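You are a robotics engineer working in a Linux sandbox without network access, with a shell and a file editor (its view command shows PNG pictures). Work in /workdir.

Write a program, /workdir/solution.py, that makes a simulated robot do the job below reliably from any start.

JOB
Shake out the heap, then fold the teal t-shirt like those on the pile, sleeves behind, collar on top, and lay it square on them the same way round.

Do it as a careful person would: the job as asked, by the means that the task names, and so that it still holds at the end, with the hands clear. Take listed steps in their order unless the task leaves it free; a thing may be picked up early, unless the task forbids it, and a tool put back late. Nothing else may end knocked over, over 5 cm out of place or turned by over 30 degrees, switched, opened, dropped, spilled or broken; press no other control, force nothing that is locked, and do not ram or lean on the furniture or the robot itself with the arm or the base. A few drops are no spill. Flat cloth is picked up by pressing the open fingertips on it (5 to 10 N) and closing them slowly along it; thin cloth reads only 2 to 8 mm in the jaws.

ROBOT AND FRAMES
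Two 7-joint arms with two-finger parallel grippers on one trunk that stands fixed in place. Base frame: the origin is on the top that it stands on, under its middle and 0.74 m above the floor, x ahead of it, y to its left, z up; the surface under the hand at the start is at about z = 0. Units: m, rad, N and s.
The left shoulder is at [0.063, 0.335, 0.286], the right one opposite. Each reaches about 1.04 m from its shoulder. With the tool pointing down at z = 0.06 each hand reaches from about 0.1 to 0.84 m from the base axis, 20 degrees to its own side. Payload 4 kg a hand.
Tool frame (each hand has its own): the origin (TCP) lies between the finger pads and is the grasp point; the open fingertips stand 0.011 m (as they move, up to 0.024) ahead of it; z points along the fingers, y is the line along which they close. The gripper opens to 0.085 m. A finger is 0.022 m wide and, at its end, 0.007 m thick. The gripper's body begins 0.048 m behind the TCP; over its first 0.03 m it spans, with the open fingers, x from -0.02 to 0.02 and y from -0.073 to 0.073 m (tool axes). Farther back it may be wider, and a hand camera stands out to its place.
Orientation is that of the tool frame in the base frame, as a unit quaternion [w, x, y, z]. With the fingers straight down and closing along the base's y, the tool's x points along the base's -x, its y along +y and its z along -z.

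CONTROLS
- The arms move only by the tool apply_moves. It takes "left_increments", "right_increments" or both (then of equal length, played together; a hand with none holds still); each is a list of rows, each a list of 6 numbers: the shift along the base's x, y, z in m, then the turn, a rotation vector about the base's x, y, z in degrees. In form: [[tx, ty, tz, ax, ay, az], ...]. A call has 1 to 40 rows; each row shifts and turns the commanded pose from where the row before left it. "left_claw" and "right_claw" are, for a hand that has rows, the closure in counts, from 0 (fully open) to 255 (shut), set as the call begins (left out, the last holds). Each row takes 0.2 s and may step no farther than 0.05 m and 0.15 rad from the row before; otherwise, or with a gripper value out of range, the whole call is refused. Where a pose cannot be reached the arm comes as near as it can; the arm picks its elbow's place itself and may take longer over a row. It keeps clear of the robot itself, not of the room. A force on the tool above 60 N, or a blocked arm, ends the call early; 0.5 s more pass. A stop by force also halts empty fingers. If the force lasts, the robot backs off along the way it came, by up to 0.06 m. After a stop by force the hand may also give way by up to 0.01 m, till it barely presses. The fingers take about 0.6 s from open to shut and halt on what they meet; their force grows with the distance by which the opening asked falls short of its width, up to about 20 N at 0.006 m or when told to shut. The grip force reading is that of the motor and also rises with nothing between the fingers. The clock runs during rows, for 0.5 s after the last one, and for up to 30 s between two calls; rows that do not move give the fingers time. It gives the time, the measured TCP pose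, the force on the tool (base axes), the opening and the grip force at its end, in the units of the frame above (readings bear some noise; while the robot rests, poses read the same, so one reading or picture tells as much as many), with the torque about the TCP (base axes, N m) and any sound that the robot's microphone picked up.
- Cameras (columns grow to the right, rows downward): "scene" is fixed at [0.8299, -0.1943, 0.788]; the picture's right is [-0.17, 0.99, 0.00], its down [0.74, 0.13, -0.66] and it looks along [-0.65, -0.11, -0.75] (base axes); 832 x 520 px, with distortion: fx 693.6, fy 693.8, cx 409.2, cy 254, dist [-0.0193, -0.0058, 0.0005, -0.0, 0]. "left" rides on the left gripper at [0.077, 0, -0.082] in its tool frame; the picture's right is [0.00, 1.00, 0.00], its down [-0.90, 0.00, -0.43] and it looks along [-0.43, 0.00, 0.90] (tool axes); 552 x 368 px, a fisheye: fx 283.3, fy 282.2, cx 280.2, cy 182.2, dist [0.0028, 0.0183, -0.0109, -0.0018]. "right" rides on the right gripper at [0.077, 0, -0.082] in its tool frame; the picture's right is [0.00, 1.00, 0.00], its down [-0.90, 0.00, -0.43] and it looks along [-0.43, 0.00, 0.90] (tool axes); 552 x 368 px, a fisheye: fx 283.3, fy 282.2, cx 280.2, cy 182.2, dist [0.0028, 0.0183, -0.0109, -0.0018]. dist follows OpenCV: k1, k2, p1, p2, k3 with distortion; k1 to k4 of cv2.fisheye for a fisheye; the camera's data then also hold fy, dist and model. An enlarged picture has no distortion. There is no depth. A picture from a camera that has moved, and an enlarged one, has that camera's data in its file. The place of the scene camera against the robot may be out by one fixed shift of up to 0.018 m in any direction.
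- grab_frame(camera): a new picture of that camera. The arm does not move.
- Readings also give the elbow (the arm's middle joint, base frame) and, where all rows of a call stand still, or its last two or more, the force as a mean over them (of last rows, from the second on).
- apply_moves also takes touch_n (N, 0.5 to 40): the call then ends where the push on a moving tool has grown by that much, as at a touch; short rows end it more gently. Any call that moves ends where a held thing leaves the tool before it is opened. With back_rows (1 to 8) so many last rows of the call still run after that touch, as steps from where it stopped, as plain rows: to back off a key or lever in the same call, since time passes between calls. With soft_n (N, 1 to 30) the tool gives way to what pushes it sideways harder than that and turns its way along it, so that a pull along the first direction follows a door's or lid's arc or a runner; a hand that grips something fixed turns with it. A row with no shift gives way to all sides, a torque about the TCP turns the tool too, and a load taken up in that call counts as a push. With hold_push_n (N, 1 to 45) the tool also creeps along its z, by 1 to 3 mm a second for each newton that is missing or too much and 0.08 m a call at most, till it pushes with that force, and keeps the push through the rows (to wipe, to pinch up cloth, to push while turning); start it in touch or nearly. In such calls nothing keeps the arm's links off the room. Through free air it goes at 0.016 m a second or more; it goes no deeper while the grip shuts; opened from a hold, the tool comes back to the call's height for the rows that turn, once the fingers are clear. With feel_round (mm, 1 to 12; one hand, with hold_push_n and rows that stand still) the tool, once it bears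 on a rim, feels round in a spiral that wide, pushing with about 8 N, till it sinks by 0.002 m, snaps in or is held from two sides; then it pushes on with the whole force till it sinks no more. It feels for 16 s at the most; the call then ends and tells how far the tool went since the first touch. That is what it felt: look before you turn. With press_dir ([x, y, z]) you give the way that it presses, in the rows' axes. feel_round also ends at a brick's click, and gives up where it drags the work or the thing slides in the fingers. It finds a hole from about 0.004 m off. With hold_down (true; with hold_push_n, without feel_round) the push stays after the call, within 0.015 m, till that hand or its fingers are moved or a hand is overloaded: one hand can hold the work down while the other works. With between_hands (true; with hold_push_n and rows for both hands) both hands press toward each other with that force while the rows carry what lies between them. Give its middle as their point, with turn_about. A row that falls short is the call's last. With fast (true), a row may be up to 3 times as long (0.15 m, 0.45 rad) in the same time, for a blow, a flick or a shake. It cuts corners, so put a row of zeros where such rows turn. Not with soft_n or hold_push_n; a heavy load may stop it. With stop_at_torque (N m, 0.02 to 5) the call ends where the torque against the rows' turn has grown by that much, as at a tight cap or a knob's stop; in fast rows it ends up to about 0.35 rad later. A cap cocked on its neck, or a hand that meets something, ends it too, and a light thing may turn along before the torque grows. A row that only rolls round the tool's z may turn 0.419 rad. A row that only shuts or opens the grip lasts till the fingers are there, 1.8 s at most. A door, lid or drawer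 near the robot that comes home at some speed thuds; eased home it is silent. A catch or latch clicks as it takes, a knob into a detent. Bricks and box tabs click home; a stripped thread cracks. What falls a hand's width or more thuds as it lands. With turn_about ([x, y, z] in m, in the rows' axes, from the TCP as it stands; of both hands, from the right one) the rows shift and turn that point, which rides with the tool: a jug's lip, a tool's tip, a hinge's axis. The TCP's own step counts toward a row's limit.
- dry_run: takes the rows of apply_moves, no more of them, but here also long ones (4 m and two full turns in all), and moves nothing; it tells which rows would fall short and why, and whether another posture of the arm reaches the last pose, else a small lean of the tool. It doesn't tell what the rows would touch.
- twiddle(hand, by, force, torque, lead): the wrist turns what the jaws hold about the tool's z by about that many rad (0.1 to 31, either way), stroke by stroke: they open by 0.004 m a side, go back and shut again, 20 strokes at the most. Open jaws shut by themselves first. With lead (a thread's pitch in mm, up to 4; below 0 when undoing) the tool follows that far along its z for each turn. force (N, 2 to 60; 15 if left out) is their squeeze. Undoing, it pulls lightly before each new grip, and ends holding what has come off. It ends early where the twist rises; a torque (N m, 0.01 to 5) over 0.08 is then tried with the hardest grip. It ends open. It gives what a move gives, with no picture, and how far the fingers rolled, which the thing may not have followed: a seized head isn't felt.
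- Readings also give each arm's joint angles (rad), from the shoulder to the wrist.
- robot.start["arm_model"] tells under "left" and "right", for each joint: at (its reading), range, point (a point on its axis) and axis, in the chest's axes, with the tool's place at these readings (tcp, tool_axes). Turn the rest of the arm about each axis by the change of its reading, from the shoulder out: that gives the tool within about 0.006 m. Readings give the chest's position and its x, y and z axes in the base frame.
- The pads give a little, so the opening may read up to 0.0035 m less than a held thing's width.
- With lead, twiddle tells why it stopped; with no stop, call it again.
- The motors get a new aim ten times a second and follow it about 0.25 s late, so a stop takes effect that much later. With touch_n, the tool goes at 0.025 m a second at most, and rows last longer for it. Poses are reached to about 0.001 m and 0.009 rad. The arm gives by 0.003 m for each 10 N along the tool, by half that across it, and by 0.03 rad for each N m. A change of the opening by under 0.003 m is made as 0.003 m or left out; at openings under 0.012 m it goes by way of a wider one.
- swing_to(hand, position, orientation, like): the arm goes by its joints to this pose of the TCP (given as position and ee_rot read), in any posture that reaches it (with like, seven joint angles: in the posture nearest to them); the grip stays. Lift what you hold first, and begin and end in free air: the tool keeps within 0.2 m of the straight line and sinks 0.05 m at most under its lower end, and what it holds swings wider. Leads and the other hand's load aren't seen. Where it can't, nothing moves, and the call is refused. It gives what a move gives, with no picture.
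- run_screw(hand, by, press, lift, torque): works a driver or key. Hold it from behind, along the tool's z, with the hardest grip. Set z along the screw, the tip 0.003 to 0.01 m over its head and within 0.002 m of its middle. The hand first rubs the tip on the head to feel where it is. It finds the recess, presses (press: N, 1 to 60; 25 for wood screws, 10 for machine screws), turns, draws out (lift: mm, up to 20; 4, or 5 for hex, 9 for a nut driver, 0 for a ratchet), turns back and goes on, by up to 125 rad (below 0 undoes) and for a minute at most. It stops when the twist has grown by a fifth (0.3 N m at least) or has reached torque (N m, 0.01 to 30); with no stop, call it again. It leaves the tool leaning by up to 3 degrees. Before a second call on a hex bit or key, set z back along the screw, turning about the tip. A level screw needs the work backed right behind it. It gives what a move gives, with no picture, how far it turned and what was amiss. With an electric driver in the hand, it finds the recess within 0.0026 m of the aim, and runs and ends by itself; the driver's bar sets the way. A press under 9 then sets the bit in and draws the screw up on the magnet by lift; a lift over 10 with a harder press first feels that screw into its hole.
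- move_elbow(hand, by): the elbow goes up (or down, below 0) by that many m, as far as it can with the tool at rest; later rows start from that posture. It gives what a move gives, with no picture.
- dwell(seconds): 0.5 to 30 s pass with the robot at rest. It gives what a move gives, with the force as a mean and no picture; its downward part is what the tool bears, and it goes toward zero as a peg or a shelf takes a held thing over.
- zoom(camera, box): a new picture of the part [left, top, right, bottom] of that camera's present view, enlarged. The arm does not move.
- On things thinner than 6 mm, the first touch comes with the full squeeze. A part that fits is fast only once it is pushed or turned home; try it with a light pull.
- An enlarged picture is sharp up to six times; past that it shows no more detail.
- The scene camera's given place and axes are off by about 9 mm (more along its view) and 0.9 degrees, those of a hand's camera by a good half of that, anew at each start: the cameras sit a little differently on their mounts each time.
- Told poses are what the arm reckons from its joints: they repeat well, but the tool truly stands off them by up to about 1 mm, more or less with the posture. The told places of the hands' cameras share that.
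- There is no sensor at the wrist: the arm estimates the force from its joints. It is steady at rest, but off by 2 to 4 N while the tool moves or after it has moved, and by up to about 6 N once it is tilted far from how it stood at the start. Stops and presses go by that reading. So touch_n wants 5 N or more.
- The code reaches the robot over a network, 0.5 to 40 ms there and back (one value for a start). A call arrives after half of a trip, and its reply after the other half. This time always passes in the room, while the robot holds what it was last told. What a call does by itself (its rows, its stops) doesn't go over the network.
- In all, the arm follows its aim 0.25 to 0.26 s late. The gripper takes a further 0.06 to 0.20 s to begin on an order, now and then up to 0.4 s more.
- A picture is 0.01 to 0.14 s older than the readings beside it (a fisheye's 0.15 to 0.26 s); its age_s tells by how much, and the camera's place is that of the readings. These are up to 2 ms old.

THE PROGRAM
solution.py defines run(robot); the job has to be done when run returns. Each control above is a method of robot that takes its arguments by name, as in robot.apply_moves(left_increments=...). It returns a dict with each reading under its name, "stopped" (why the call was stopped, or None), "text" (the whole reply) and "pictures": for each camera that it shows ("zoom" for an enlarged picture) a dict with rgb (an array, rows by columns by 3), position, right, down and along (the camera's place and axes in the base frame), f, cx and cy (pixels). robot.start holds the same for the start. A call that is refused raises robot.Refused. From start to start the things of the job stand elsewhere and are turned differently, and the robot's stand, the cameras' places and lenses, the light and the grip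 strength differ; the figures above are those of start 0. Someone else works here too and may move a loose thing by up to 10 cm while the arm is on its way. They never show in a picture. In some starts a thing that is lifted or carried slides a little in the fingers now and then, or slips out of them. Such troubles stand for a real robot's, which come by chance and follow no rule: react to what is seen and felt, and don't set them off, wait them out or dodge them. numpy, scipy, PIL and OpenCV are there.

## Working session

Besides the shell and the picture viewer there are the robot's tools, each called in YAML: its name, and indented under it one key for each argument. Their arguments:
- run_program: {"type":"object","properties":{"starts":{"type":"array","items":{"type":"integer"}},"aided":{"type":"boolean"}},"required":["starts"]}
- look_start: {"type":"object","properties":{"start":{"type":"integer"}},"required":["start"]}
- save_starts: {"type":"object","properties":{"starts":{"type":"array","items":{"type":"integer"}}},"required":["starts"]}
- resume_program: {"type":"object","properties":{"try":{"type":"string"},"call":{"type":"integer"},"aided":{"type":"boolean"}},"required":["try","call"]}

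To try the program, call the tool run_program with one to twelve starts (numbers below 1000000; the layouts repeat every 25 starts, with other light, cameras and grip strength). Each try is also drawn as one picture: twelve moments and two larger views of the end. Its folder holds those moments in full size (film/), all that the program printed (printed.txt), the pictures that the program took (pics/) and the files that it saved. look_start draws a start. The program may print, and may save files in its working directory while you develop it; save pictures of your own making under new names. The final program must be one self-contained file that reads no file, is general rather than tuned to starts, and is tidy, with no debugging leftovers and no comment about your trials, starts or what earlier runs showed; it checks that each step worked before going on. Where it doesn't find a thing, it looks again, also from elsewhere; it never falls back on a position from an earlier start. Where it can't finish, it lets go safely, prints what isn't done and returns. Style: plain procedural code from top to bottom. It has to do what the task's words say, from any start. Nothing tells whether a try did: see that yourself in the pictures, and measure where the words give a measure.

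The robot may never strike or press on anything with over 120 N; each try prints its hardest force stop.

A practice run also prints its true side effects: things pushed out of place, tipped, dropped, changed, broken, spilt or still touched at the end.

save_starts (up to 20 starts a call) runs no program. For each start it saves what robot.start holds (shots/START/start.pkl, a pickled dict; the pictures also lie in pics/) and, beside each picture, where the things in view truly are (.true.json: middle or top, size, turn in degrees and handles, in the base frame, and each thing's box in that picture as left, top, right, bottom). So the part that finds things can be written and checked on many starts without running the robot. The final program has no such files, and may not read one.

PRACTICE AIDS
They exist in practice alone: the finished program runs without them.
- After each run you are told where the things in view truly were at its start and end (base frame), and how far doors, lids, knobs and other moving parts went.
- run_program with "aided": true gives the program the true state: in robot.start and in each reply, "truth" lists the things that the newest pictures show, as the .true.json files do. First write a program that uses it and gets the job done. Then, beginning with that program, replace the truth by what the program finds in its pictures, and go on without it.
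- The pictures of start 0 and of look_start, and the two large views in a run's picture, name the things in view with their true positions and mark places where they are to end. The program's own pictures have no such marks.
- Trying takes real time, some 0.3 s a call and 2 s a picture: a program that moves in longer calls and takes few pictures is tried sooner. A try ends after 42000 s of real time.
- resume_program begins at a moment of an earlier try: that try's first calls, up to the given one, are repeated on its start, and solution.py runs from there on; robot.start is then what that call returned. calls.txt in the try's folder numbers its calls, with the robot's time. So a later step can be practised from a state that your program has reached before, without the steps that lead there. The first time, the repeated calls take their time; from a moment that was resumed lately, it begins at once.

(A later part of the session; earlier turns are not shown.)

run_program:
  starts: [107,108,109,112,135,136,138,141,164,165,167,171]
  aided: true

```text
start 107: the program ran to its end; ended at 137 s after 121 calls; force stops 0; side effects: none; picture: runs/010_start107/film.png
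truly, at the start (base frame, m): teal t-shirt middle [0.36, -0.294, 0.041], its own corners (two of the hem, then the upper outer ends) [[0.347, -0.199, 0.009], [0.382, -0.302, 0.001], [0.253, -0.208, 0.008], [0.424, -0.218, 0.001]], the middle of its top edge [0.325, -0.4, 0.004], 12% lying open; folded teal t-shirt middle [0.364, 0.131, 0.029], turned 92.0 degrees; folded teal t-shirt middle [0.347, 0.126, 0.009], turned 89.0 degrees
truly, at the end (base frame, m): teal t-shirt middle [0.36, -0.294, 0.041], its own corners (two of the hem, then the upper outer ends) [[0.347, -0.199, 0.009], [0.382, -0.302, 0.001], [0.253, -0.208, 0.008], [0.424, -0.218, 0.001]], the middle of its top edge [0.325, -0.4, 0.004], 12% lying open; folded teal t-shirt middle [0.364, 0.131, 0.029], turned 92.0 degrees; folded teal t-shirt middle [0.347, 0.126, 0.009], turned 89.0 degrees
A step failed: no pile of folded shirts is in sight
A step failed: no pile of folded shirts is in sight
A step failed: no pile of folded shirts is in sight
A step failed: no pile of folded shirts is in sight
A step failed: no pile of folded shirts is in sight
A step failed: no pile of folded shirts is in sight
A step failed: no pile of folded shirts is in sight
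A step failed: no pile of folded shirts is in sight
A step failed: no pile of folded shirts is in sight
dev time limit

start 108: the program ran to its end; ended at 113 s after 80 calls; force stops 0; side effects: staff tee is still touched; picture: runs/010_start108/film.png
truly, at the start (base frame, m): teal t-shirt middle [0.36, -0.294, 0.041], its own corners (two of the hem, then the upper outer ends) [[0.347, -0.199, 0.009], [0.382, -0.302, 0.001], [0.253, -0.208, 0.008], [0.424, -0.218, 0.001]], the middle of its top edge [0.325, -0.4, 0.004], 12% lying open; folded teal t-shirt middle [0.366, 0.119, 0.029], turned 90.0 degrees; folded teal t-shirt middle [0.349, 0.116, 0.009], turned 88.0 degrees
truly, at the end (base frame, m): teal t-shirt middle [0.272, -0.334, 0.045], its own corners (two of the hem, then the upper outer ends) [[0.255, -0.681, 0.005], [0.271, -0.422, 0.01], [0.182, -0.095, 0.231], [0.484, -0.408, 0.014]], the middle of its top edge [0.318, -0.164, 0.002], 35% lying open; folded teal t-shirt middle [0.349, 0.116, 0.009], turned 88.0 degrees; folded teal t-shirt middle [0.366, 0.119, 0.029], turned 90.0 degrees
A step failed: a hand fell short of its aim
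A step failed: a hand fell short of its aim
A step failed: a hand fell short of its aim
A step failed: a hand fell short of its aim
A step failed: a hand fell short of its aim
A step failed: a hand fell short of its aim
A step failed: a hand fell short of its aim
A step failed: a hand fell short of its aim
A step failed: a hand fell short of its aim
A step failed: a hand fell short of its aim
A step failed: a hand fell short of its aim
A step failed: a hand fell short of its aim
A step failed: a hand fell short of its aim
A step failed: a hand fell short of its aim
A step failed: a hand fell short of its aim
A step failed: a hand fell short of its aim
A step failed: a hand fell short of its aim
A step failed: a hand fell short of its aim
A step failed: a hand fell short of its aim
A step failed: a hand fell short of its aim
A step failed: a hand fell short of its aim
A step failed: a hand fell short of its aim
A step failed: a hand fell short of its aim
A step failed: a hand fell short of its aim
A step failed: a hand fell short of its aim
A step failed: a hand fell short of its aim
A step failed: a hand fell short of its aim
A step failed: a hand fell short of its aim
Not done: the shirt does not lie neatly folded on the pile.

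start 109: the program ran to its end; ended at 112 s after 80 calls; force stops 0; side effects: staff tee is still touched; picture: runs/010_start109/film.png
truly, at the start (base frame, m): teal t-shirt middle [0.36, -0.294, 0.041], its own corners (two of the hem, then the upper outer ends) [[0.347, -0.199, 0.009], [0.382, -0.302, 0.001], [0.253, -0.208, 0.008], [0.424, -0.218, 0.001]], the middle of its top edge [0.325, -0.4, 0.004], 12% lying open; folded teal t-shirt middle [0.369, 0.116, 0.029], turned 91.0 degrees; folded teal t-shirt middle [0.352, 0.111, 0.009], turned 88.0 degrees
truly, at the end (base frame, m): teal t-shirt middle [0.256, -0.313, 0.077], its own corners (two of the hem, then the upper outer ends) [[0.26, -0.628, 0.002], [0.269, -0.411, 0.033], [0.189, -0.102, 0.291], [0.445, -0.433, 0.01]], the middle of its top edge [0.286, -0.132, 0.041], 30% lying open; folded teal t-shirt middle [0.352, 0.111, 0.009], turned 88.0 degrees; folded teal t-shirt middle [0.369, 0.116, 0.029], turned 91.0 degrees
A step failed: a hand fell short of its aim
A step failed: a hand fell short of its aim
A step failed: a hand fell short of its aim
A step failed: a hand fell short of its aim
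A step failed: a hand fell short of its aim
A step failed: a hand fell short of its aim
A step failed: a hand fell short of its aim
A step failed: a hand fell short of its aim
A step failed: a hand fell short of its aim
A step failed: a hand fell short of its aim
A step failed: a hand fell short of its aim
A step failed: a hand fell short of its aim
A step failed: a hand fell short of its aim
A step failed: a hand fell short of its aim
A step failed: a hand fell short of its aim
A step failed: a hand fell short of its aim
A step failed: a hand fell short of its aim
A step failed: a hand fell short of its aim
A step failed: a hand fell short of its aim
A step failed: a hand fell short of its aim
A step failed: a hand fell short of its aim
A step failed: a hand fell short of its aim
A step failed: a hand fell short of its aim
A step failed: a hand fell short of its aim
A step failed: a hand fell short of its aim
A step failed: a hand fell short of its aim
A step failed: a hand fell short of its aim
A step failed: a hand fell short of its aim
Not done: the shirt does not lie neatly folded on the pile.

start 112: the program ran to its end; ended at 110 s after 80 calls; force stops 0; side effects: staff tee is still touched; picture: runs/010_start112/film.png
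truly, at the start (base frame, m): teal t-shirt middle [0.36, -0.294, 0.041], its own corners (two of the hem, then the upper outer ends) [[0.347, -0.199, 0.009], [0.382, -0.302, 0.001], [0.253, -0.208, 0.008], [0.424, -0.218, 0.001]], the middle of its top edge [0.325, -0.4, 0.004], 12% lying open; folded teal t-shirt middle [0.358, 0.091, 0.029], turned 96.0 degrees; folded teal t-shirt middle [0.344, 0.08, 0.009], turned 93.0 degrees
truly, at the end (base frame, m): teal t-shirt middle [0.275, -0.344, 0.049], its own corners (two of the hem, then the upper outer ends) [[0.258, -0.689, 0.007], [0.288, -0.447, 0.031], [0.187, -0.097, 0.256], [0.441, -0.449, 0.01]], the middle of its top edge [0.325, -0.193, 0.002], 30% lying open; folded teal t-shirt middle [0.344, 0.08, 0.009], turned 93.0 degrees; folded teal t-shirt middle [0.358, 0.091, 0.029], turned 96.0 degrees
A step failed: a hand fell short of its aim
A step failed: a hand fell short of its aim
A step failed: a hand fell short of its aim
A step failed: a hand fell short of its aim
A step failed: a hand fell short of its aim
A step failed: a hand fell short of its aim
A step failed: a hand fell short of its aim
A step failed: a hand fell short of its aim
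A step failed: a hand fell short of its aim
A step failed: a hand fell short of its aim
A step failed: a hand fell short of its aim
A step failed: a hand fell short of its aim
A step failed: a hand fell short of its aim
A step failed: a hand fell short of its aim
A step failed: a hand fell short of its aim
A step failed: a hand fell short of its aim
A step failed: a hand fell short of its aim
A step failed: a hand fell short of its aim
A step failed: a hand fell short of its aim
A step failed: a hand fell short of its aim
A step failed: a hand fell short of its aim
A step failed: a hand fell short of its aim
A step failed: a hand fell short of its aim
A step failed: a hand fell short of its aim
A step failed: a hand fell short of its aim
A step failed: a hand fell short of its aim
A step failed: a hand fell short of its aim
A step failed: a hand fell short of its aim
Not done: the shirt does not lie neatly folded on the pile.

start 135: the program ran to its end; ended at 108 s after 80 calls; force stops 0; side effects: staff tee is still touched; picture: runs/010_start135/film.png
truly, at the start (base frame, m): teal t-shirt middle [0.36, -0.294, 0.041], its own corners (two of the hem, then the upper outer ends) [[0.347, -0.199, 0.009], [0.382, -0.302, 0.001], [0.253, -0.208, 0.008], [0.424, -0.218, 0.001]], the middle of its top edge [0.325, -0.4, 0.004], 12% lying open; folded teal t-shirt middle [0.37, 0.115, 0.029], turned 91.0 degrees; folded teal t-shirt middle [0.353, 0.109, 0.009], turned 89.0 degrees
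truly, at the end (base frame, m): teal t-shirt middle [0.269, -0.343, 0.064], its own corners (two of the hem, then the upper outer ends) [[0.283, -0.672, 0.002], [0.265, -0.444, 0.047], [0.189, -0.098, 0.274], [0.439, -0.436, 0.004]], the middle of its top edge [0.289, -0.178, 0.012], 29% lying open; folded teal t-shirt middle [0.353, 0.109, 0.009], turned 89.0 degrees; folded teal t-shirt middle [0.37, 0.115, 0.029], turned 91.0 degrees
A step failed: a hand fell short of its aim
A step failed: a hand fell short of its aim
A step failed: a hand fell short of its aim
A step failed: a hand fell short of its aim
A step failed: a hand fell short of its aim
A step failed: a hand fell short of its aim
A step failed: a hand fell short of its aim
A step failed: a hand fell short of its aim
A step failed: a hand fell short of its aim
A step failed: a hand fell short of its aim
A step failed: a hand fell short of its aim
A step failed: a hand fell short of its aim
A step failed: a hand fell short of its aim
A step failed: a hand fell short of its aim
A step failed: a hand fell short of its aim
A step failed: a hand fell short of its aim
A step failed: a hand fell short of its aim
A step failed: a hand fell short of its aim
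A step failed: a hand fell short of its aim
A step failed: a hand fell short of its aim
A step failed: a hand fell short of its aim
A step failed: a hand fell short of its aim
A step failed: a hand fell short of its aim
A step failed: a hand fell short of its aim
A step failed: a hand fell short of its aim
A step failed: a hand fell short of its aim
A step failed: a hand fell short of its aim
A step failed: a hand fell short of its aim
Not done: the shirt does not lie neatly folded on the pile.

start 136: the program ran to its end; ended at 108 s after 80 calls; force stops 0; side effects: staff tee is still touched; picture: runs/010_start136/film.png
truly, at the start (base frame, m): teal t-shirt middle [0.36, -0.294, 0.041], its own corners (two of the hem, then the upper outer ends) [[0.347, -0.199, 0.009], [0.382, -0.302, 0.001], [0.253, -0.208, 0.008], [0.424, -0.218, 0.001]], the middle of its top edge [0.325, -0.4, 0.004], 12% lying open; folded teal t-shirt middle [0.365, 0.14, 0.029], turned 94.0 degrees; folded teal t-shirt middle [0.35, 0.131, 0.009], turned 91.0 degrees
truly, at the end (base frame, m): teal t-shirt middle [0.272, -0.33, 0.057], its own corners (two of the hem, then the upper outer ends) [[0.3, -0.639, 0.002], [0.341, -0.418, 0.019], [0.186, -0.082, 0.265], [0.448, -0.437, 0.01]], the middle of its top edge [0.296, -0.173, 0.015], 33% lying open; folded teal t-shirt middle [0.35, 0.131, 0.009], turned 91.0 degrees; folded teal t-shirt middle [0.365, 0.14, 0.029], turned 94.0 degrees
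A step failed: a hand fell short of its aim
A step failed: a hand fell short of its aim
A step failed: a hand fell short of its aim
A step failed: a hand fell short of its aim
A step failed: a hand fell short of its aim
A step failed: a hand fell short of its aim
A step failed: a hand fell short of its aim
A step failed: a hand fell short of its aim
A step failed: a hand fell short of its aim
A step failed: a hand fell short of its aim
A step failed: a hand fell short of its aim
A step failed: a hand fell short of its aim
A step failed: a hand fell short of its aim
A step failed: a hand fell short of its aim
A step failed: a hand fell short of its aim
A step failed: a hand fell short of its aim
A step failed: a hand fell short of its aim
A step failed: a hand fell short of its aim
A step failed: a hand fell short of its aim
A step failed: a hand fell short of its aim
A step failed: a hand fell short of its aim
A step failed: a hand fell short of its aim
A step failed: a hand fell short of its aim
A step failed: a hand fell short of its aim
A step failed: a hand fell short of its aim
A step failed: a hand fell short of its aim
A step failed: a hand fell short of its aim
A step failed: a hand fell short of its aim
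Not done: the shirt does not lie neatly folded on the pile.

start 138: the program ran to its end; ended at 127 s after 70 calls; force stops 0; side effects: staff tee is still touched; picture: runs/010_start138/film.png
truly, at the start (base frame, m): teal t-shirt middle [0.36, -0.294, 0.041], its own corners (two of the hem, then the upper outer ends) [[0.347, -0.199, 0.009], [0.382, -0.302, 0.001], [0.253, -0.208, 0.008], [0.424, -0.218, 0.001]], the middle of its top edge [0.325, -0.4, 0.004], 12% lying open; folded teal t-shirt middle [0.362, 0.13, 0.029], turned 87.0 degrees; folded teal t-shirt middle [0.345, 0.13, 0.009], turned 85.0 degrees
truly, at the end (base frame, m): teal t-shirt middle [0.345, -0.235, 0.342], its own corners (two of the hem, then the upper outer ends) [[0.369, -0.221, 0.002], [0.398, -0.313, 0.221], [0.315, -0.264, 0.711], [0.324, -0.199, 0.077]], the middle of its top edge [0.284, -0.275, 0.413], 7% lying open; folded teal t-shirt middle [0.362, 0.13, 0.029], turned 87.0 degrees; folded teal t-shirt middle [0.345, 0.13, 0.009], turned 85.0 degrees
A step failed: stopped in row 5 (right hand): the arm was blocked (forearm on something outside); the commanded pose is now the measured one
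A step failed: the arms have no room for a move
A step failed: the arms have no room for a move
A step failed: the arms have no room for a move
A step failed: the arms have no room for a move
A step failed: the arms have no room for a move
A step failed: the arms have no room for a move
A step failed: the arms have no room for a move
A step failed: the arms have no room for a move
A step failed: the arms have no room for a move
A step failed: the arms have no room for a move
A step failed: the arms have no room for a move
A step failed: the arms have no room for a move
A step failed: the arms have no room for a move
A step failed: the arms have no room for a move
A step failed: the arms have no room for a move
A step failed: the arms have no room for a move
A step failed: the arms have no room for a move
A step failed: the arms have no room for a move
A step failed: the arms have no room for a move
A step failed: the arms have no room for a move
A step failed: the arms have no room for a move
A step failed: the arms have no room for a move
A step failed: the arms have no room for a move
A step failed: the arms have no room for a move
A step failed: the arms have no room for a move
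The hands could not be taken away: stopped in row 2 (right hand): the arm was blocked (forearm on something outside); the commanded pose is now the measured one
Not done: the shirt does not lie neatly folded on the pile.

start 141: the program ran to its end; ended at 136 s after 70 calls; force stops 0; side effects: staff tee is still touched; picture: runs/010_start141/film.png
truly, at the start (base frame, m): teal t-shirt middle [0.36, -0.294, 0.041], its own corners (two of the hem, then the upper outer ends) [[0.347, -0.199, 0.009], [0.382, -0.302, 0.001], [0.253, -0.208, 0.008], [0.424, -0.218, 0.001]], the middle of its top edge [0.325, -0.4, 0.004], 12% lying open; folded teal t-shirt middle [0.364, 0.066, 0.029], turned 90.0 degrees; folded teal t-shirt middle [0.347, 0.063, 0.009], turned 88.0 degrees
truly, at the end (base frame, m): teal t-shirt middle [0.393, -0.255, 0.56], its own corners (two of the hem, then the upper outer ends) [[0.372, -0.265, 0.177], [0.341, -0.215, 0.418], [0.37, -0.257, 0.843], [0.38, -0.332, 0.312]], the middle of its top edge [0.448, -0.256, 0.66], 7% lying open
A step failed: stopped in row 3 (right hand): the arm was blocked (upper arm on something outside); the commanded pose is now the measured one
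dev time limit

start 164: the program ran to its end; ended at 135 s after 98 calls; force stops 0; side effects: staff tee is still touched; picture: runs/010_start164/film.png
truly, at the start (base frame, m): teal t-shirt middle [0.36, -0.294, 0.041], its own corners (two of the hem, then the upper outer ends) [[0.347, -0.199, 0.009], [0.382, -0.302, 0.001], [0.253, -0.208, 0.008], [0.424, -0.218, 0.001]], the middle of its top edge [0.325, -0.4, 0.004], 12% lying open; folded teal t-shirt middle [0.37, 0.128, 0.029], turned 93.0 degrees; folded teal t-shirt middle [0.354, 0.121, 0.009], turned 90.0 degrees
truly, at the end (base frame, m): teal t-shirt middle [0.284, -0.34, 0.061], its own corners (two of the hem, then the upper outer ends) [[0.315, -0.615, 0.008], [0.346, -0.414, 0.033], [0.194, -0.097, 0.279], [0.47, -0.456, 0.013]], the middle of its top edge [0.316, -0.178, 0.022], 31% lying open; folded teal t-shirt middle [0.354, 0.121, 0.009], turned 90.0 degrees; folded teal t-shirt middle [0.37, 0.128, 0.029], turned 93.0 degrees
A step failed: the fingers shut on nothing
A step failed: a hand fell short of its aim
A step failed: a hand fell short of its aim
A step failed: a hand fell short of its aim
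A step failed: a hand fell short of its aim
A step failed: a hand fell short of its aim
A step failed: a hand fell short of its aim
A step failed: a hand fell short of its aim
A step failed: a hand fell short of its aim
A step failed: a hand fell short of its aim
A step failed: a hand fell short of its aim
A step failed: a hand fell short of its aim
A step failed: a hand fell short of its aim
A step failed: a hand fell short of its aim
A step failed: a hand fell short of its aim
A step failed: a hand fell short of its aim
A step failed: a hand fell short of its aim
A step failed: a hand fell short of its aim
A step failed: a hand fell short of its aim
A step failed: a hand fell short of its aim
A step failed: a hand fell short of its aim
A step failed: a hand fell short of its aim
A step failed: a hand fell short of its aim
A step failed: a hand fell short of its aim
A step failed: a hand fell short of its aim
A step failed: a hand fell short of its aim
A step failed: a hand fell short of its aim
A step failed: a hand fell short of its aim
Not done: the shirt does not lie neatly folded on the pile.

start 165: the program ran to its end; ended at 136 s after 72 calls; force stops 0; side effects: staff tee is still touched; picture: runs/010_start165/film.png
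truly, at the start (base frame, m): teal t-shirt middle [0.36, -0.294, 0.041], its own corners (two of the hem, then the upper outer ends) [[0.347, -0.199, 0.009], [0.382, -0.302, 0.001], [0.253, -0.208, 0.008], [0.424, -0.218, 0.001]], the middle of its top edge [0.325, -0.4, 0.004], 12% lying open; folded teal t-shirt middle [0.361, 0.132, 0.029], turned 90.0 degrees; folded teal t-shirt middle [0.344, 0.129, 0.009], turned 87.0 degrees
truly, at the end (base frame, m): teal t-shirt middle [0.353, -0.496, 0.21], its own corners (two of the hem, then the upper outer ends) [[0.395, -0.575, 0.075], [0.377, -0.269, 0.01], [0.336, -0.47, 0.001], [0.381, -0.563, 0.609]], the middle of its top edge [0.398, -0.606, 0.228], 14% lying open; folded teal t-shirt middle [0.361, 0.132, 0.029], turned 90.0 degrees; folded teal t-shirt middle [0.344, 0.129, 0.009], turned 87.0 degrees
A step failed: the fingers shut on nothing
dev time limit

start 167: the program ran to its end; ended at 121 s after 89 calls; force stops 0; side effects: staff tee is still touched; picture: runs/010_start167/film.png
truly, at the start (base frame, m): teal t-shirt middle [0.36, -0.294, 0.041], its own corners (two of the hem, then the upper outer ends) [[0.347, -0.199, 0.009], [0.382, -0.302, 0.001], [0.253, -0.208, 0.008], [0.424, -0.218, 0.001]], the middle of its top edge [0.325, -0.4, 0.004], 12% lying open; folded teal t-shirt middle [0.366, 0.124, 0.029], turned 89.0 degrees; folded teal t-shirt middle [0.349, 0.122, 0.009], turned 87.0 degrees
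truly, at the end (base frame, m): teal t-shirt middle [0.29, -0.349, 0.048], its own corners (two of the hem, then the upper outer ends) [[0.271, -0.68, 0.005], [0.35, -0.447, 0.017], [0.192, -0.079, 0.259], [0.474, -0.452, 0.003]], the middle of its top edge [0.361, -0.186, 0.002], 32% lying open; folded teal t-shirt middle [0.366, 0.124, 0.029], turned 89.0 degrees; folded teal t-shirt middle [0.349, 0.122, 0.009], turned 87.0 degrees
A step failed: a hand fell short of its aim
A step failed: a hand fell short of its aim
A step failed: a hand fell short of its aim
A step failed: a hand fell short of its aim
A step failed: a hand fell short of its aim
A step failed: a hand fell short of its aim
A step failed: a hand fell short of its aim
A step failed: a hand fell short of its aim
A step failed: a hand fell short of its aim
A step failed: a hand fell short of its aim
A step failed: a hand fell short of its aim
A step failed: a hand fell short of its aim
A step failed: a hand fell short of its aim
A step failed: a hand fell short of its aim
A step failed: a hand fell short of its aim
A step failed: a hand fell short of its aim
A step failed: a hand fell short of its aim
A step failed: a hand fell short of its aim
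A step failed: a hand fell short of its aim
A step failed: a hand fell short of its aim
A step failed: a hand fell short of its aim
A step failed: a hand fell short of its aim
A step failed: a hand fell short of its aim
A step failed: a hand fell short of its aim
A step failed: a hand fell short of its aim
A step failed: a hand fell short of its aim
A step failed: a hand fell short of its aim
A step failed: a hand fell short of its aim
Not done: the shirt does not lie neatly folded on the pile.

start 171: the program crashed; ended at 25 s after 30 calls; force stops 0; side effects: none; picture: runs/010_start171/film.png
truly, at the start (base frame, m): teal t-shirt middle [0.36, -0.294, 0.041], its own corners (two of the hem, then the upper outer ends) [[0.347, -0.199, 0.009], [0.382, -0.302, 0.001], [0.253, -0.208, 0.008], [0.424, -0.218, 0.001]], the middle of its top edge [0.325, -0.4, 0.004], 12% lying open; folded teal t-shirt middle [0.368, 0.144, 0.029], turned 93.0 degrees; folded teal t-shirt middle [0.352, 0.137, 0.009], turned 90.0 degrees
truly, at the end (base frame, m): teal t-shirt middle [0.36, -0.294, 0.041], its own corners (two of the hem, then the upper outer ends) [[0.347, -0.199, 0.009], [0.382, -0.302, 0.001], [0.253, -0.208, 0.008], [0.424, -0.218, 0.001]], the middle of its top edge [0.325, -0.4, 0.004], 12% lying open; folded teal t-shirt middle [0.368, 0.144, 0.029], turned 93.0 degrees; folded teal t-shirt middle [0.352, 0.137, 0.009], turned 90.0 degrees
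A step failed: a hand fell short of its aim
A step failed: a hand fell short of its aim
A step failed: a hand fell short of its aim
A step failed: a hand fell short of its aim
A step failed: a hand fell short of its aim
A step failed: a hand fell short of its aim
A step failed: a hand fell short of its aim
A step failed: a hand fell short of its aim
A step failed: a hand fell short of its aim
A step failed: a hand fell short of its aim
A step failed: a hand fell short of its aim
A step failed: a hand fell short of its aim
A step failed: a hand fell short of its aim
A step failed: a hand fell short of its aim
A step failed: a hand fell short of its aim
A step failed: a hand fell short of its aim
A step failed: a hand fell short of its aim
A step failed: a hand fell short of its aim
A step failed: a hand fell short of its aim
A step failed: a hand fell short of its aim
A step failed: a hand fell short of its aim
A step failed: a hand fell short of its aim
A step failed: a hand fell short of its aim
A step failed: a hand fell short of its aim
A step failed: a hand fell short of its aim
A step failed: a hand fell short of its aim
A step failed: a hand fell short of its aim
A step failed: a hand fell short of its aim
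A step failed: a hand fell short of its aim
A step failed: a hand fell short of its aim
Traceback (most recent call last):
  File "solution.py", line 791, in run
    experiment(Proxy(robot))
    ~~~~~~~~~~^^^^^^^^^^^^^^
  File "solution.py", line 817, in experiment
    _run(robot)
    ~~~~^^^^^^^
  File "solution.py", line 736, in run
    stand_clear()
    ~~~~~~~~~~~^^
  File "solution.py", line 807, in stand_clear
    p = rig["pile"]; m = p["middle"]
        ~~~^^^^^^^^
KeyError: 'pile'
```

```bash
cd /workdir; ls; ls runs | tail -30; wc -l src/*; cat src/build.sh; cat src/a_motion.py
```

```text
dev
pics
runs
shots
solution.py
src
start0
004_start0
005_start0
005_start1
005_start4
006_start0
006_start1
006_start10
006_start4
006_start5
006_start7
006_start8
006_start9
007_start0
007_start1
007_start4
007_start5
008_start0
009_start5
010_start107
010_start108
010_start109
010_start112
010_start135
010_start136
010_start138
010_start141
010_start164
010_start165
010_start167
010_start171
  260 src/a_motion.py
  211 src/b_see.py
    3 src/build.sh
  268 src/c_job.py
  739 src/sol.py
   55 src/wrap.py
   23 src/x1.py
 1559 total
#!/bin/bash
cd /workdir/src; cat a_motion.py b_see.py c_job.py > sol.py
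if [ -n "$1" ]; then cat sol.py wrap.py $1 > ../solution.py; else cp sol.py ../solution.py; fi
"""Shake out a heaped t-shirt, fold it like those on the pile and lay it square on them.

1. Find the pile, and use its print to true up the right hand's camera.
2. Lift the shirt by a tip, shake it, take its lowest corner too and draw it flat over the table's edge.
3. Lift it by the shoulders and lay it front up with its lower half tucked under.
4. Lift it along one side fold and lay it on the pile so that both sides and sleeves come under it.
Every step is checked in a picture or in the fingers, and is done again where it failed.
"""
import cv2
import numpy as np
from scipy.ndimage import gaussian_filter1d
from scipy.optimize import least_squares, minimize
from scipy.spatial.transform import Rotation

HANDS = ("left", "right")
OTHER = {"left": "right", "right": "left"}
SIDE = {"left": 1, "right": -1}
OPEN = 0.085            # full opening of the jaws
TIP = 0.024             # shut fingertips ahead of the TCP
STEPS = 30              # steps of the job, repeats included, before it is given up
HELD = 0.0012           # smallest opening that means cloth in the jaws

# Balls (x, y, z in the tool frame, radius) that cover a hand, and the radii of those along the arm.
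HAND_BALLS = np.array([[0, 0, 0, .02], [0, .04, -.06, .025], [0, -.04, -.06, .025], [0, 0, -.11, .045],
                       [0, 0, -.16, .047], [0, 0, -.21, .047], [0, 0, -.26, .05], [.077, 0, -.09, .025],
                       [.06, .025, -.15, .025], [.06, -.025, -.15, .025]])
RADII = np.r_[[0.05] * 3, [0.058] * 7, [0.052] * 5, HAND_BALLS[:, 3]]

# The plan view into which all pictures are redrawn: rows run along x, columns along y.
CELL = 0.002
PLAN = np.stack(np.meshgrid(np.arange(-0.1, 0.75, CELL), np.arange(-0.9, 0.7, CELL), indexing="ij"), -1)

# The cut of a t-shirt.
SHIRT_LENGTH = 0.630    # collar tips to hem
PRINT_DEPTH = 0.200     # collar tips to the middle of the chest print
SHOULDER = 0.148        # collar tip to the place where a shoulder is held
HALF_YOKE = np.array([[0.04, 0.014], [0.076, 0], [0.1, 0.017], [0.136, 0.032], [0.174, 0.047], [0.208, 0.062]])
EASE = 0.01             # a fresh, round fold comes out this much larger than a pressed one
SIDE_GAP = 0.04         # opening with which the side fold is pinched

rig = {}                # the robot, its last reply, its commanded poses and what has been measured


# ---------------------------------------------------------------- geometry

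def unit(v):
    return v / (np.linalg.norm(v, axis=-1, keepdims=True) + 1e-12)


def turn(vector):
    return Rotation.from_rotvec(vector).as_matrix()


def turn_between(before, after):
    return Rotation.from_matrix(after @ before.T).as_rotvec()


def bearing(v):
    return np.degrees(np.arctan2(v[1], v[0]))


def axes(yaw):
    """Rows: the level direction with this bearing, and the one to its left."""
    c, s = np.cos(np.radians(yaw)), np.sin(np.radians(yaw))
    return np.array([[c, s], [-s, c]])


def near_angle(angle, wanted, period=360):
    return angle - period * np.round((angle - wanted) / period)


def excess(v):
    return np.maximum(v, 0) ** 2


# ---------------------------------------------------------------- moving

def at(x, y, z, yaw, lean=0, firm=1):
    """A waypoint of the fingertips. yaw is the bearing of the hand's camera side, lean the wanted lean
    of the fingers toward it, firm how strongly they are kept upright in the direction they close in."""
    return np.array([x, y, z, yaw, np.radians(lean), 0, 1 / min(firm, 3), 1 / firm])


def tool_axes(yaw, lean):
    """Tool orientations for yaws and leans (toward the camera side, and across it)."""
    c, s = np.cos(np.radians(yaw)), np.sin(np.radians(yaw))
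    x, y = np.stack([c, s, 0 * c], -1), np.stack([s, -c, 0 * c], -1)
    tilt = lean[..., :1] * y - lean[..., 1:] * x
    return turn(tilt.reshape(-1, 3)).reshape(tilt.shape + (3,)) @ np.stack([x, y, np.cross(x, y)], -1)


def where(hand):
    """The commanded pose of a hand as a waypoint."""
    tcp, frame = rig["aim"][hand]
    normal = np.cross([0, 0, -1], frame[:, 2])
    tilt = unit(normal) * np.arctan2(np.linalg.norm(normal), -frame[2, 2])
    upright = turn(-tilt) @ frame
    return np.r_[tcp + TIP * frame[:, 2], bearing(upright[:, 0]), tilt @ upright[:, 1], -tilt @ upright[:, 0], 1, 1]


def outward(hand, point):
    """Bearing of a point from an arm's shoulder: the yaw at which its wrist is untwisted there."""
    return bearing(np.asarray(point)[:2] - rig["shoulder"][hand][:2])


def read_aims():
    for hand in HANDS:
        w, x, y, z = rig["reply"][hand + "_ee_rot"]
        rig["aim"][hand] = np.array(rig["reply"][hand + "_position"]), Rotation.from_quat([x, y, z, w]).as_matrix()


def arm_balls(hand, tips, frames):
    """Centres of balls along an arm with its elbow up, and how far the poses strain its joints."""
    upper, fore, palm = rig["links"]
    shoulder = rig["shoulder"][hand]
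    tcp = tips - TIP * frames[..., 2]
    wrist = tcp - palm * frames[..., 2]
    line = unit(wrist - shoulder)
    reach = np.linalg.norm(wrist - shoulder, axis=-1)
    cos = np.clip((upper ** 2 + reach ** 2 - fore ** 2) / (2 * upper * reach), -1, 0.999)[..., None]
    elbow = shoulder + upper * (cos * line + np.sqrt(1 - cos ** 2) * unit([0, 0, 1] - line * line[..., 2:]))
    bend = np.arccos(np.clip((unit(wrist - elbow) * frames[..., 2]).sum(-1), -1, 1))
    strain = (excess(reach - (upper + fore - 0.02)) + excess(0.265 - reach) + 0.05 * excess(bend - 1.9)
              + 0.2 * excess(0.13 - reach * np.hypot(line[..., 0], line[..., 1])))
    foot = shoulder * [1, 1, 0] + np.outer([0.04, 0.12, 0.2], [0, 0, 1])
    balls = [np.broadcast_to(foot, wrist.shape[:-1] + (3, 3)),
             shoulder + np.linspace(0, 1, 7)[:, None] * (elbow - shoulder)[..., None, :],
             elbow[..., None, :] + np.linspace(0.2, 1, 5)[:, None] * (wrist - elbow)[..., None, :],
             tcp[..., None, :] + HAND_BALLS[:, :3] @ np.swapaxes(frames, -1, -2)]
    return np.concatenate(balls, -2), strain


def crowding(path, leans):
    """For each step of a path: squared lack of reach, and of room between the arms and to the mast."""
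    balls, total = [], 0
    for i, hand in enumerate(HANDS):
        p, strain = arm_balls(hand, path[:, i, :3], tool_axes(path[:, i, 3], leans[..., i, :]))
        own = np.linalg.norm(p[..., 15:, None, :] - p[..., None, :7, :], axis=-1) - RADII[15:, None] - RADII[:7]
        total = total + strain + excess(0.02 - own).sum((-1, -2))
        total = total + excess(RADII + 0.075 - np.hypot(p[..., 0] + 0.01, p[..., 1])).sum(-1)
        balls.append(p)
    room = np.linalg.norm(balls[0][..., :, None, :] - balls[1][..., None, :, :], axis=-1) - RADII[:, None] - RADII
    return total + excess(0.035 - room).sum((-1, -2))


def plan(ways):
    """Tool poses along the waypoints, with the hands leant just enough to reach and to clear each other."""
    count = max(len(way) for way in ways.values())
    corners = []
    for hand in HANDS:
        way = [where(hand)] + list(ways.get(hand, []))
        way = np.array(way + way[-1:] * (count + 1 - len(way)))
        way[0, 6:] = np.maximum(way[1, 6:], 0.2)
        way[:, 3] = [near_angle(point[3], outward(hand, point)) for point in way]
        corners.append(way)
    corners = np.stack(corners, 1)
    path = []
    for a, b in zip(corners, corners[1:]):
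        steps = int(max(np.linalg.norm((b - a)[:, :3], axis=1).max() / 0.12, np.abs(b - a)[:, 3].max() / 60)) + 1
        path += [a + (b - a) * (k + 1) / steps for k in range(steps)]
    path = np.array(path)
    first = corners[0, :, 4:6]
    moving = np.array([[hand in ways] for hand in HANDS])
    probes = np.vstack([np.zeros(4), 1e-4 * np.eye(4)]).reshape(5, 1, 2, 2)

    def cost(flat):
        leans = flat.reshape(-1, 2, 2)
        crowd = 2000 * crowding(path, leans + probes)
        change = np.diff(np.concatenate([first[None], leans]), axis=0)
        off = leans - path[..., 4:6]
        slope = ((crowd[1:] - crowd[0]).T / 1e-4).reshape(-1, 2, 2) + 2 * off / path[..., 6:] + 4 * change
        slope[:-1] -= 4 * change[1:]
        return crowd[0].sum() + (off ** 2 / path[..., 6:]).sum() + 2 * (change ** 2).sum(), (slope * moving).ravel()

    guess = np.where(moving, (path[..., 4:6] + first) / 2, first)
    leans = minimize(cost, guess.ravel(), jac=True, method="L-BFGS-B", options={"maxiter": 80, "ftol": 1e-5}).x
    leans = leans.reshape(-1, 2, 2)
    if crowding(path, leans).max() > 0.025 ** 2:
        raise RuntimeError("the arms have no room for a move")
    return {hand: [(tip - TIP * frame[:, 2], frame)
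                   for tip, frame in zip(path[:, i, :3], tool_axes(path[:, i, 3], leans[:, i]))]
            for i, hand in enumerate(HANDS) if hand in ways}


def play(rows, gaps=None, fast=False):
    """Send rows to the robot; raises where the call is stopped or falls short."""
    claws = {hand + "_claw": int(round(255 * (1 - gap / OPEN))) for hand, gap in (gaps or {}).items()}
    for i in range(0, len(next(iter(rows.values()))), 40):
        part = {hand + "_increments": np.array(own[i:i + 40], float).tolist() for hand, own in rows.items()}
        reply = rig["reply"] = rig["robot"].apply_moves(**part, **claws, fast=fast)
        if reply["stopped"] or any("out of reach" in key for key in reply):
            read_aims()
            raise RuntimeError(reply["stopped"] or "a hand fell short of its aim")


def follow(poses, speed, gaps=None):
    """Move the tools through poses together, at an even speed with a soft start and end."""
    poses = {hand: [rig["aim"][hand]] + way for hand, way in poses.items()}
    spin = min(max(3.5 * speed, 0.7), 1.8)
    spans = np.max([[max(np.linalg.norm(b[0] - a[0]) / speed, np.linalg.norm(turn_between(a[1], b[1])) / spin)
                     for a, b in zip(way, way[1:])] for way in poses.values()], axis=0) / 0.2 + 1e-6
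    shares = np.ones(int(np.ceil(spans.sum())))
    if len(shares) > 3:
        shares = np.r_[0.5, shares[1:], 0.5]
    marks = np.interp(np.cumsum(shares) / shares.sum() * spans.sum(), np.r_[0, np.cumsum(spans)], range(len(spans) + 1))
    rows = {hand: [] for hand in poses}
    for hand, way in poses.items():
        last = way[0]
        for mark in marks:
            i = min(int(mark), len(spans) - 1)
            a, b = way[i:i + 2]
            pose = a[0] + (mark - i) * (b[0] - a[0]), turn((mark - i) * turn_between(a[1], b[1])) @ a[1]
            rows[hand].append(np.r_[pose[0] - last[0], np.degrees(turn_between(last[1], pose[1]))])
            last = pose
    size = np.array(list(rows.values()))
    fast = np.linalg.norm(size[..., :3], axis=-1).max() > 0.0499 or np.linalg.norm(size[..., 3:], axis=-1).max() > 8.5
    play(rows, gaps, bool(fast))
    rig["aim"].update({hand: way[-1] for hand, way in poses.items()})


def move(ways, speed=0.45, gaps=None):
    follow(plan(ways), speed, gaps)


def set_jaws(gaps):
    play({hand: [np.zeros(6)] for hand in gaps}, gaps)


def holds(hand):
    return HELD < rig["reply"][hand + "_finger_gap"] < 0.025


def pinch(spots, gap, height=0.0):
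    """Press the open fingertips on the cloth at each hand's (x, y, yaw) and shut them along it."""
    def pressing(hand, opening):
        frame = rig["aim"][hand][1]
        ahead = TIP - 0.013 * (max(opening - 0.008, 0) / 0.077) ** 2
        tip = np.r_[spots[hand][:2], height - 0.001 + 0.011 * abs(frame[2, 0]) + opening / 2 * abs(frame[2, 1])]
        return [(tip - ahead * frame[:, 2], frame)]

    move({hand: [at(x, y, height + 0.13, yaw, firm=3)] for hand, (x, y, yaw) in spots.items()},
         gaps=dict.fromkeys(spots, gap))
    move({hand: [at(x, y, height + 0.06, yaw, firm=30), at(x, y, height + 0.012, yaw, firm=300)]
          for hand, (x, y, yaw) in spots.items()}, 0.2)
    follow({hand: pressing(hand, gap) for hand in spots}, 0.045)
    follow({hand: pressing(hand, 0) for hand in spots}, 0.2, dict.fromkeys(spots, 0))
    if not all(holds(hand) for hand in spots):
        let_go(spots)
        raise RuntimeError("the fingers shut on nothing")


def let_go(hands, gap=0.04):
    """Open the jaws and rise clear of the cloth."""
    set_jaws(dict.fromkeys(hands, gap))
    move({hand: [at(*where(hand)[:2], max(where(hand)[2], 0.15), where(hand)[3], firm=3)] for hand in hands}, 0.3)


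def parked(hand):
    return at(0.36, 0.42, 0.3, 0) if hand == "left" else at(0.3, -0.72, 0.3, -90)
```

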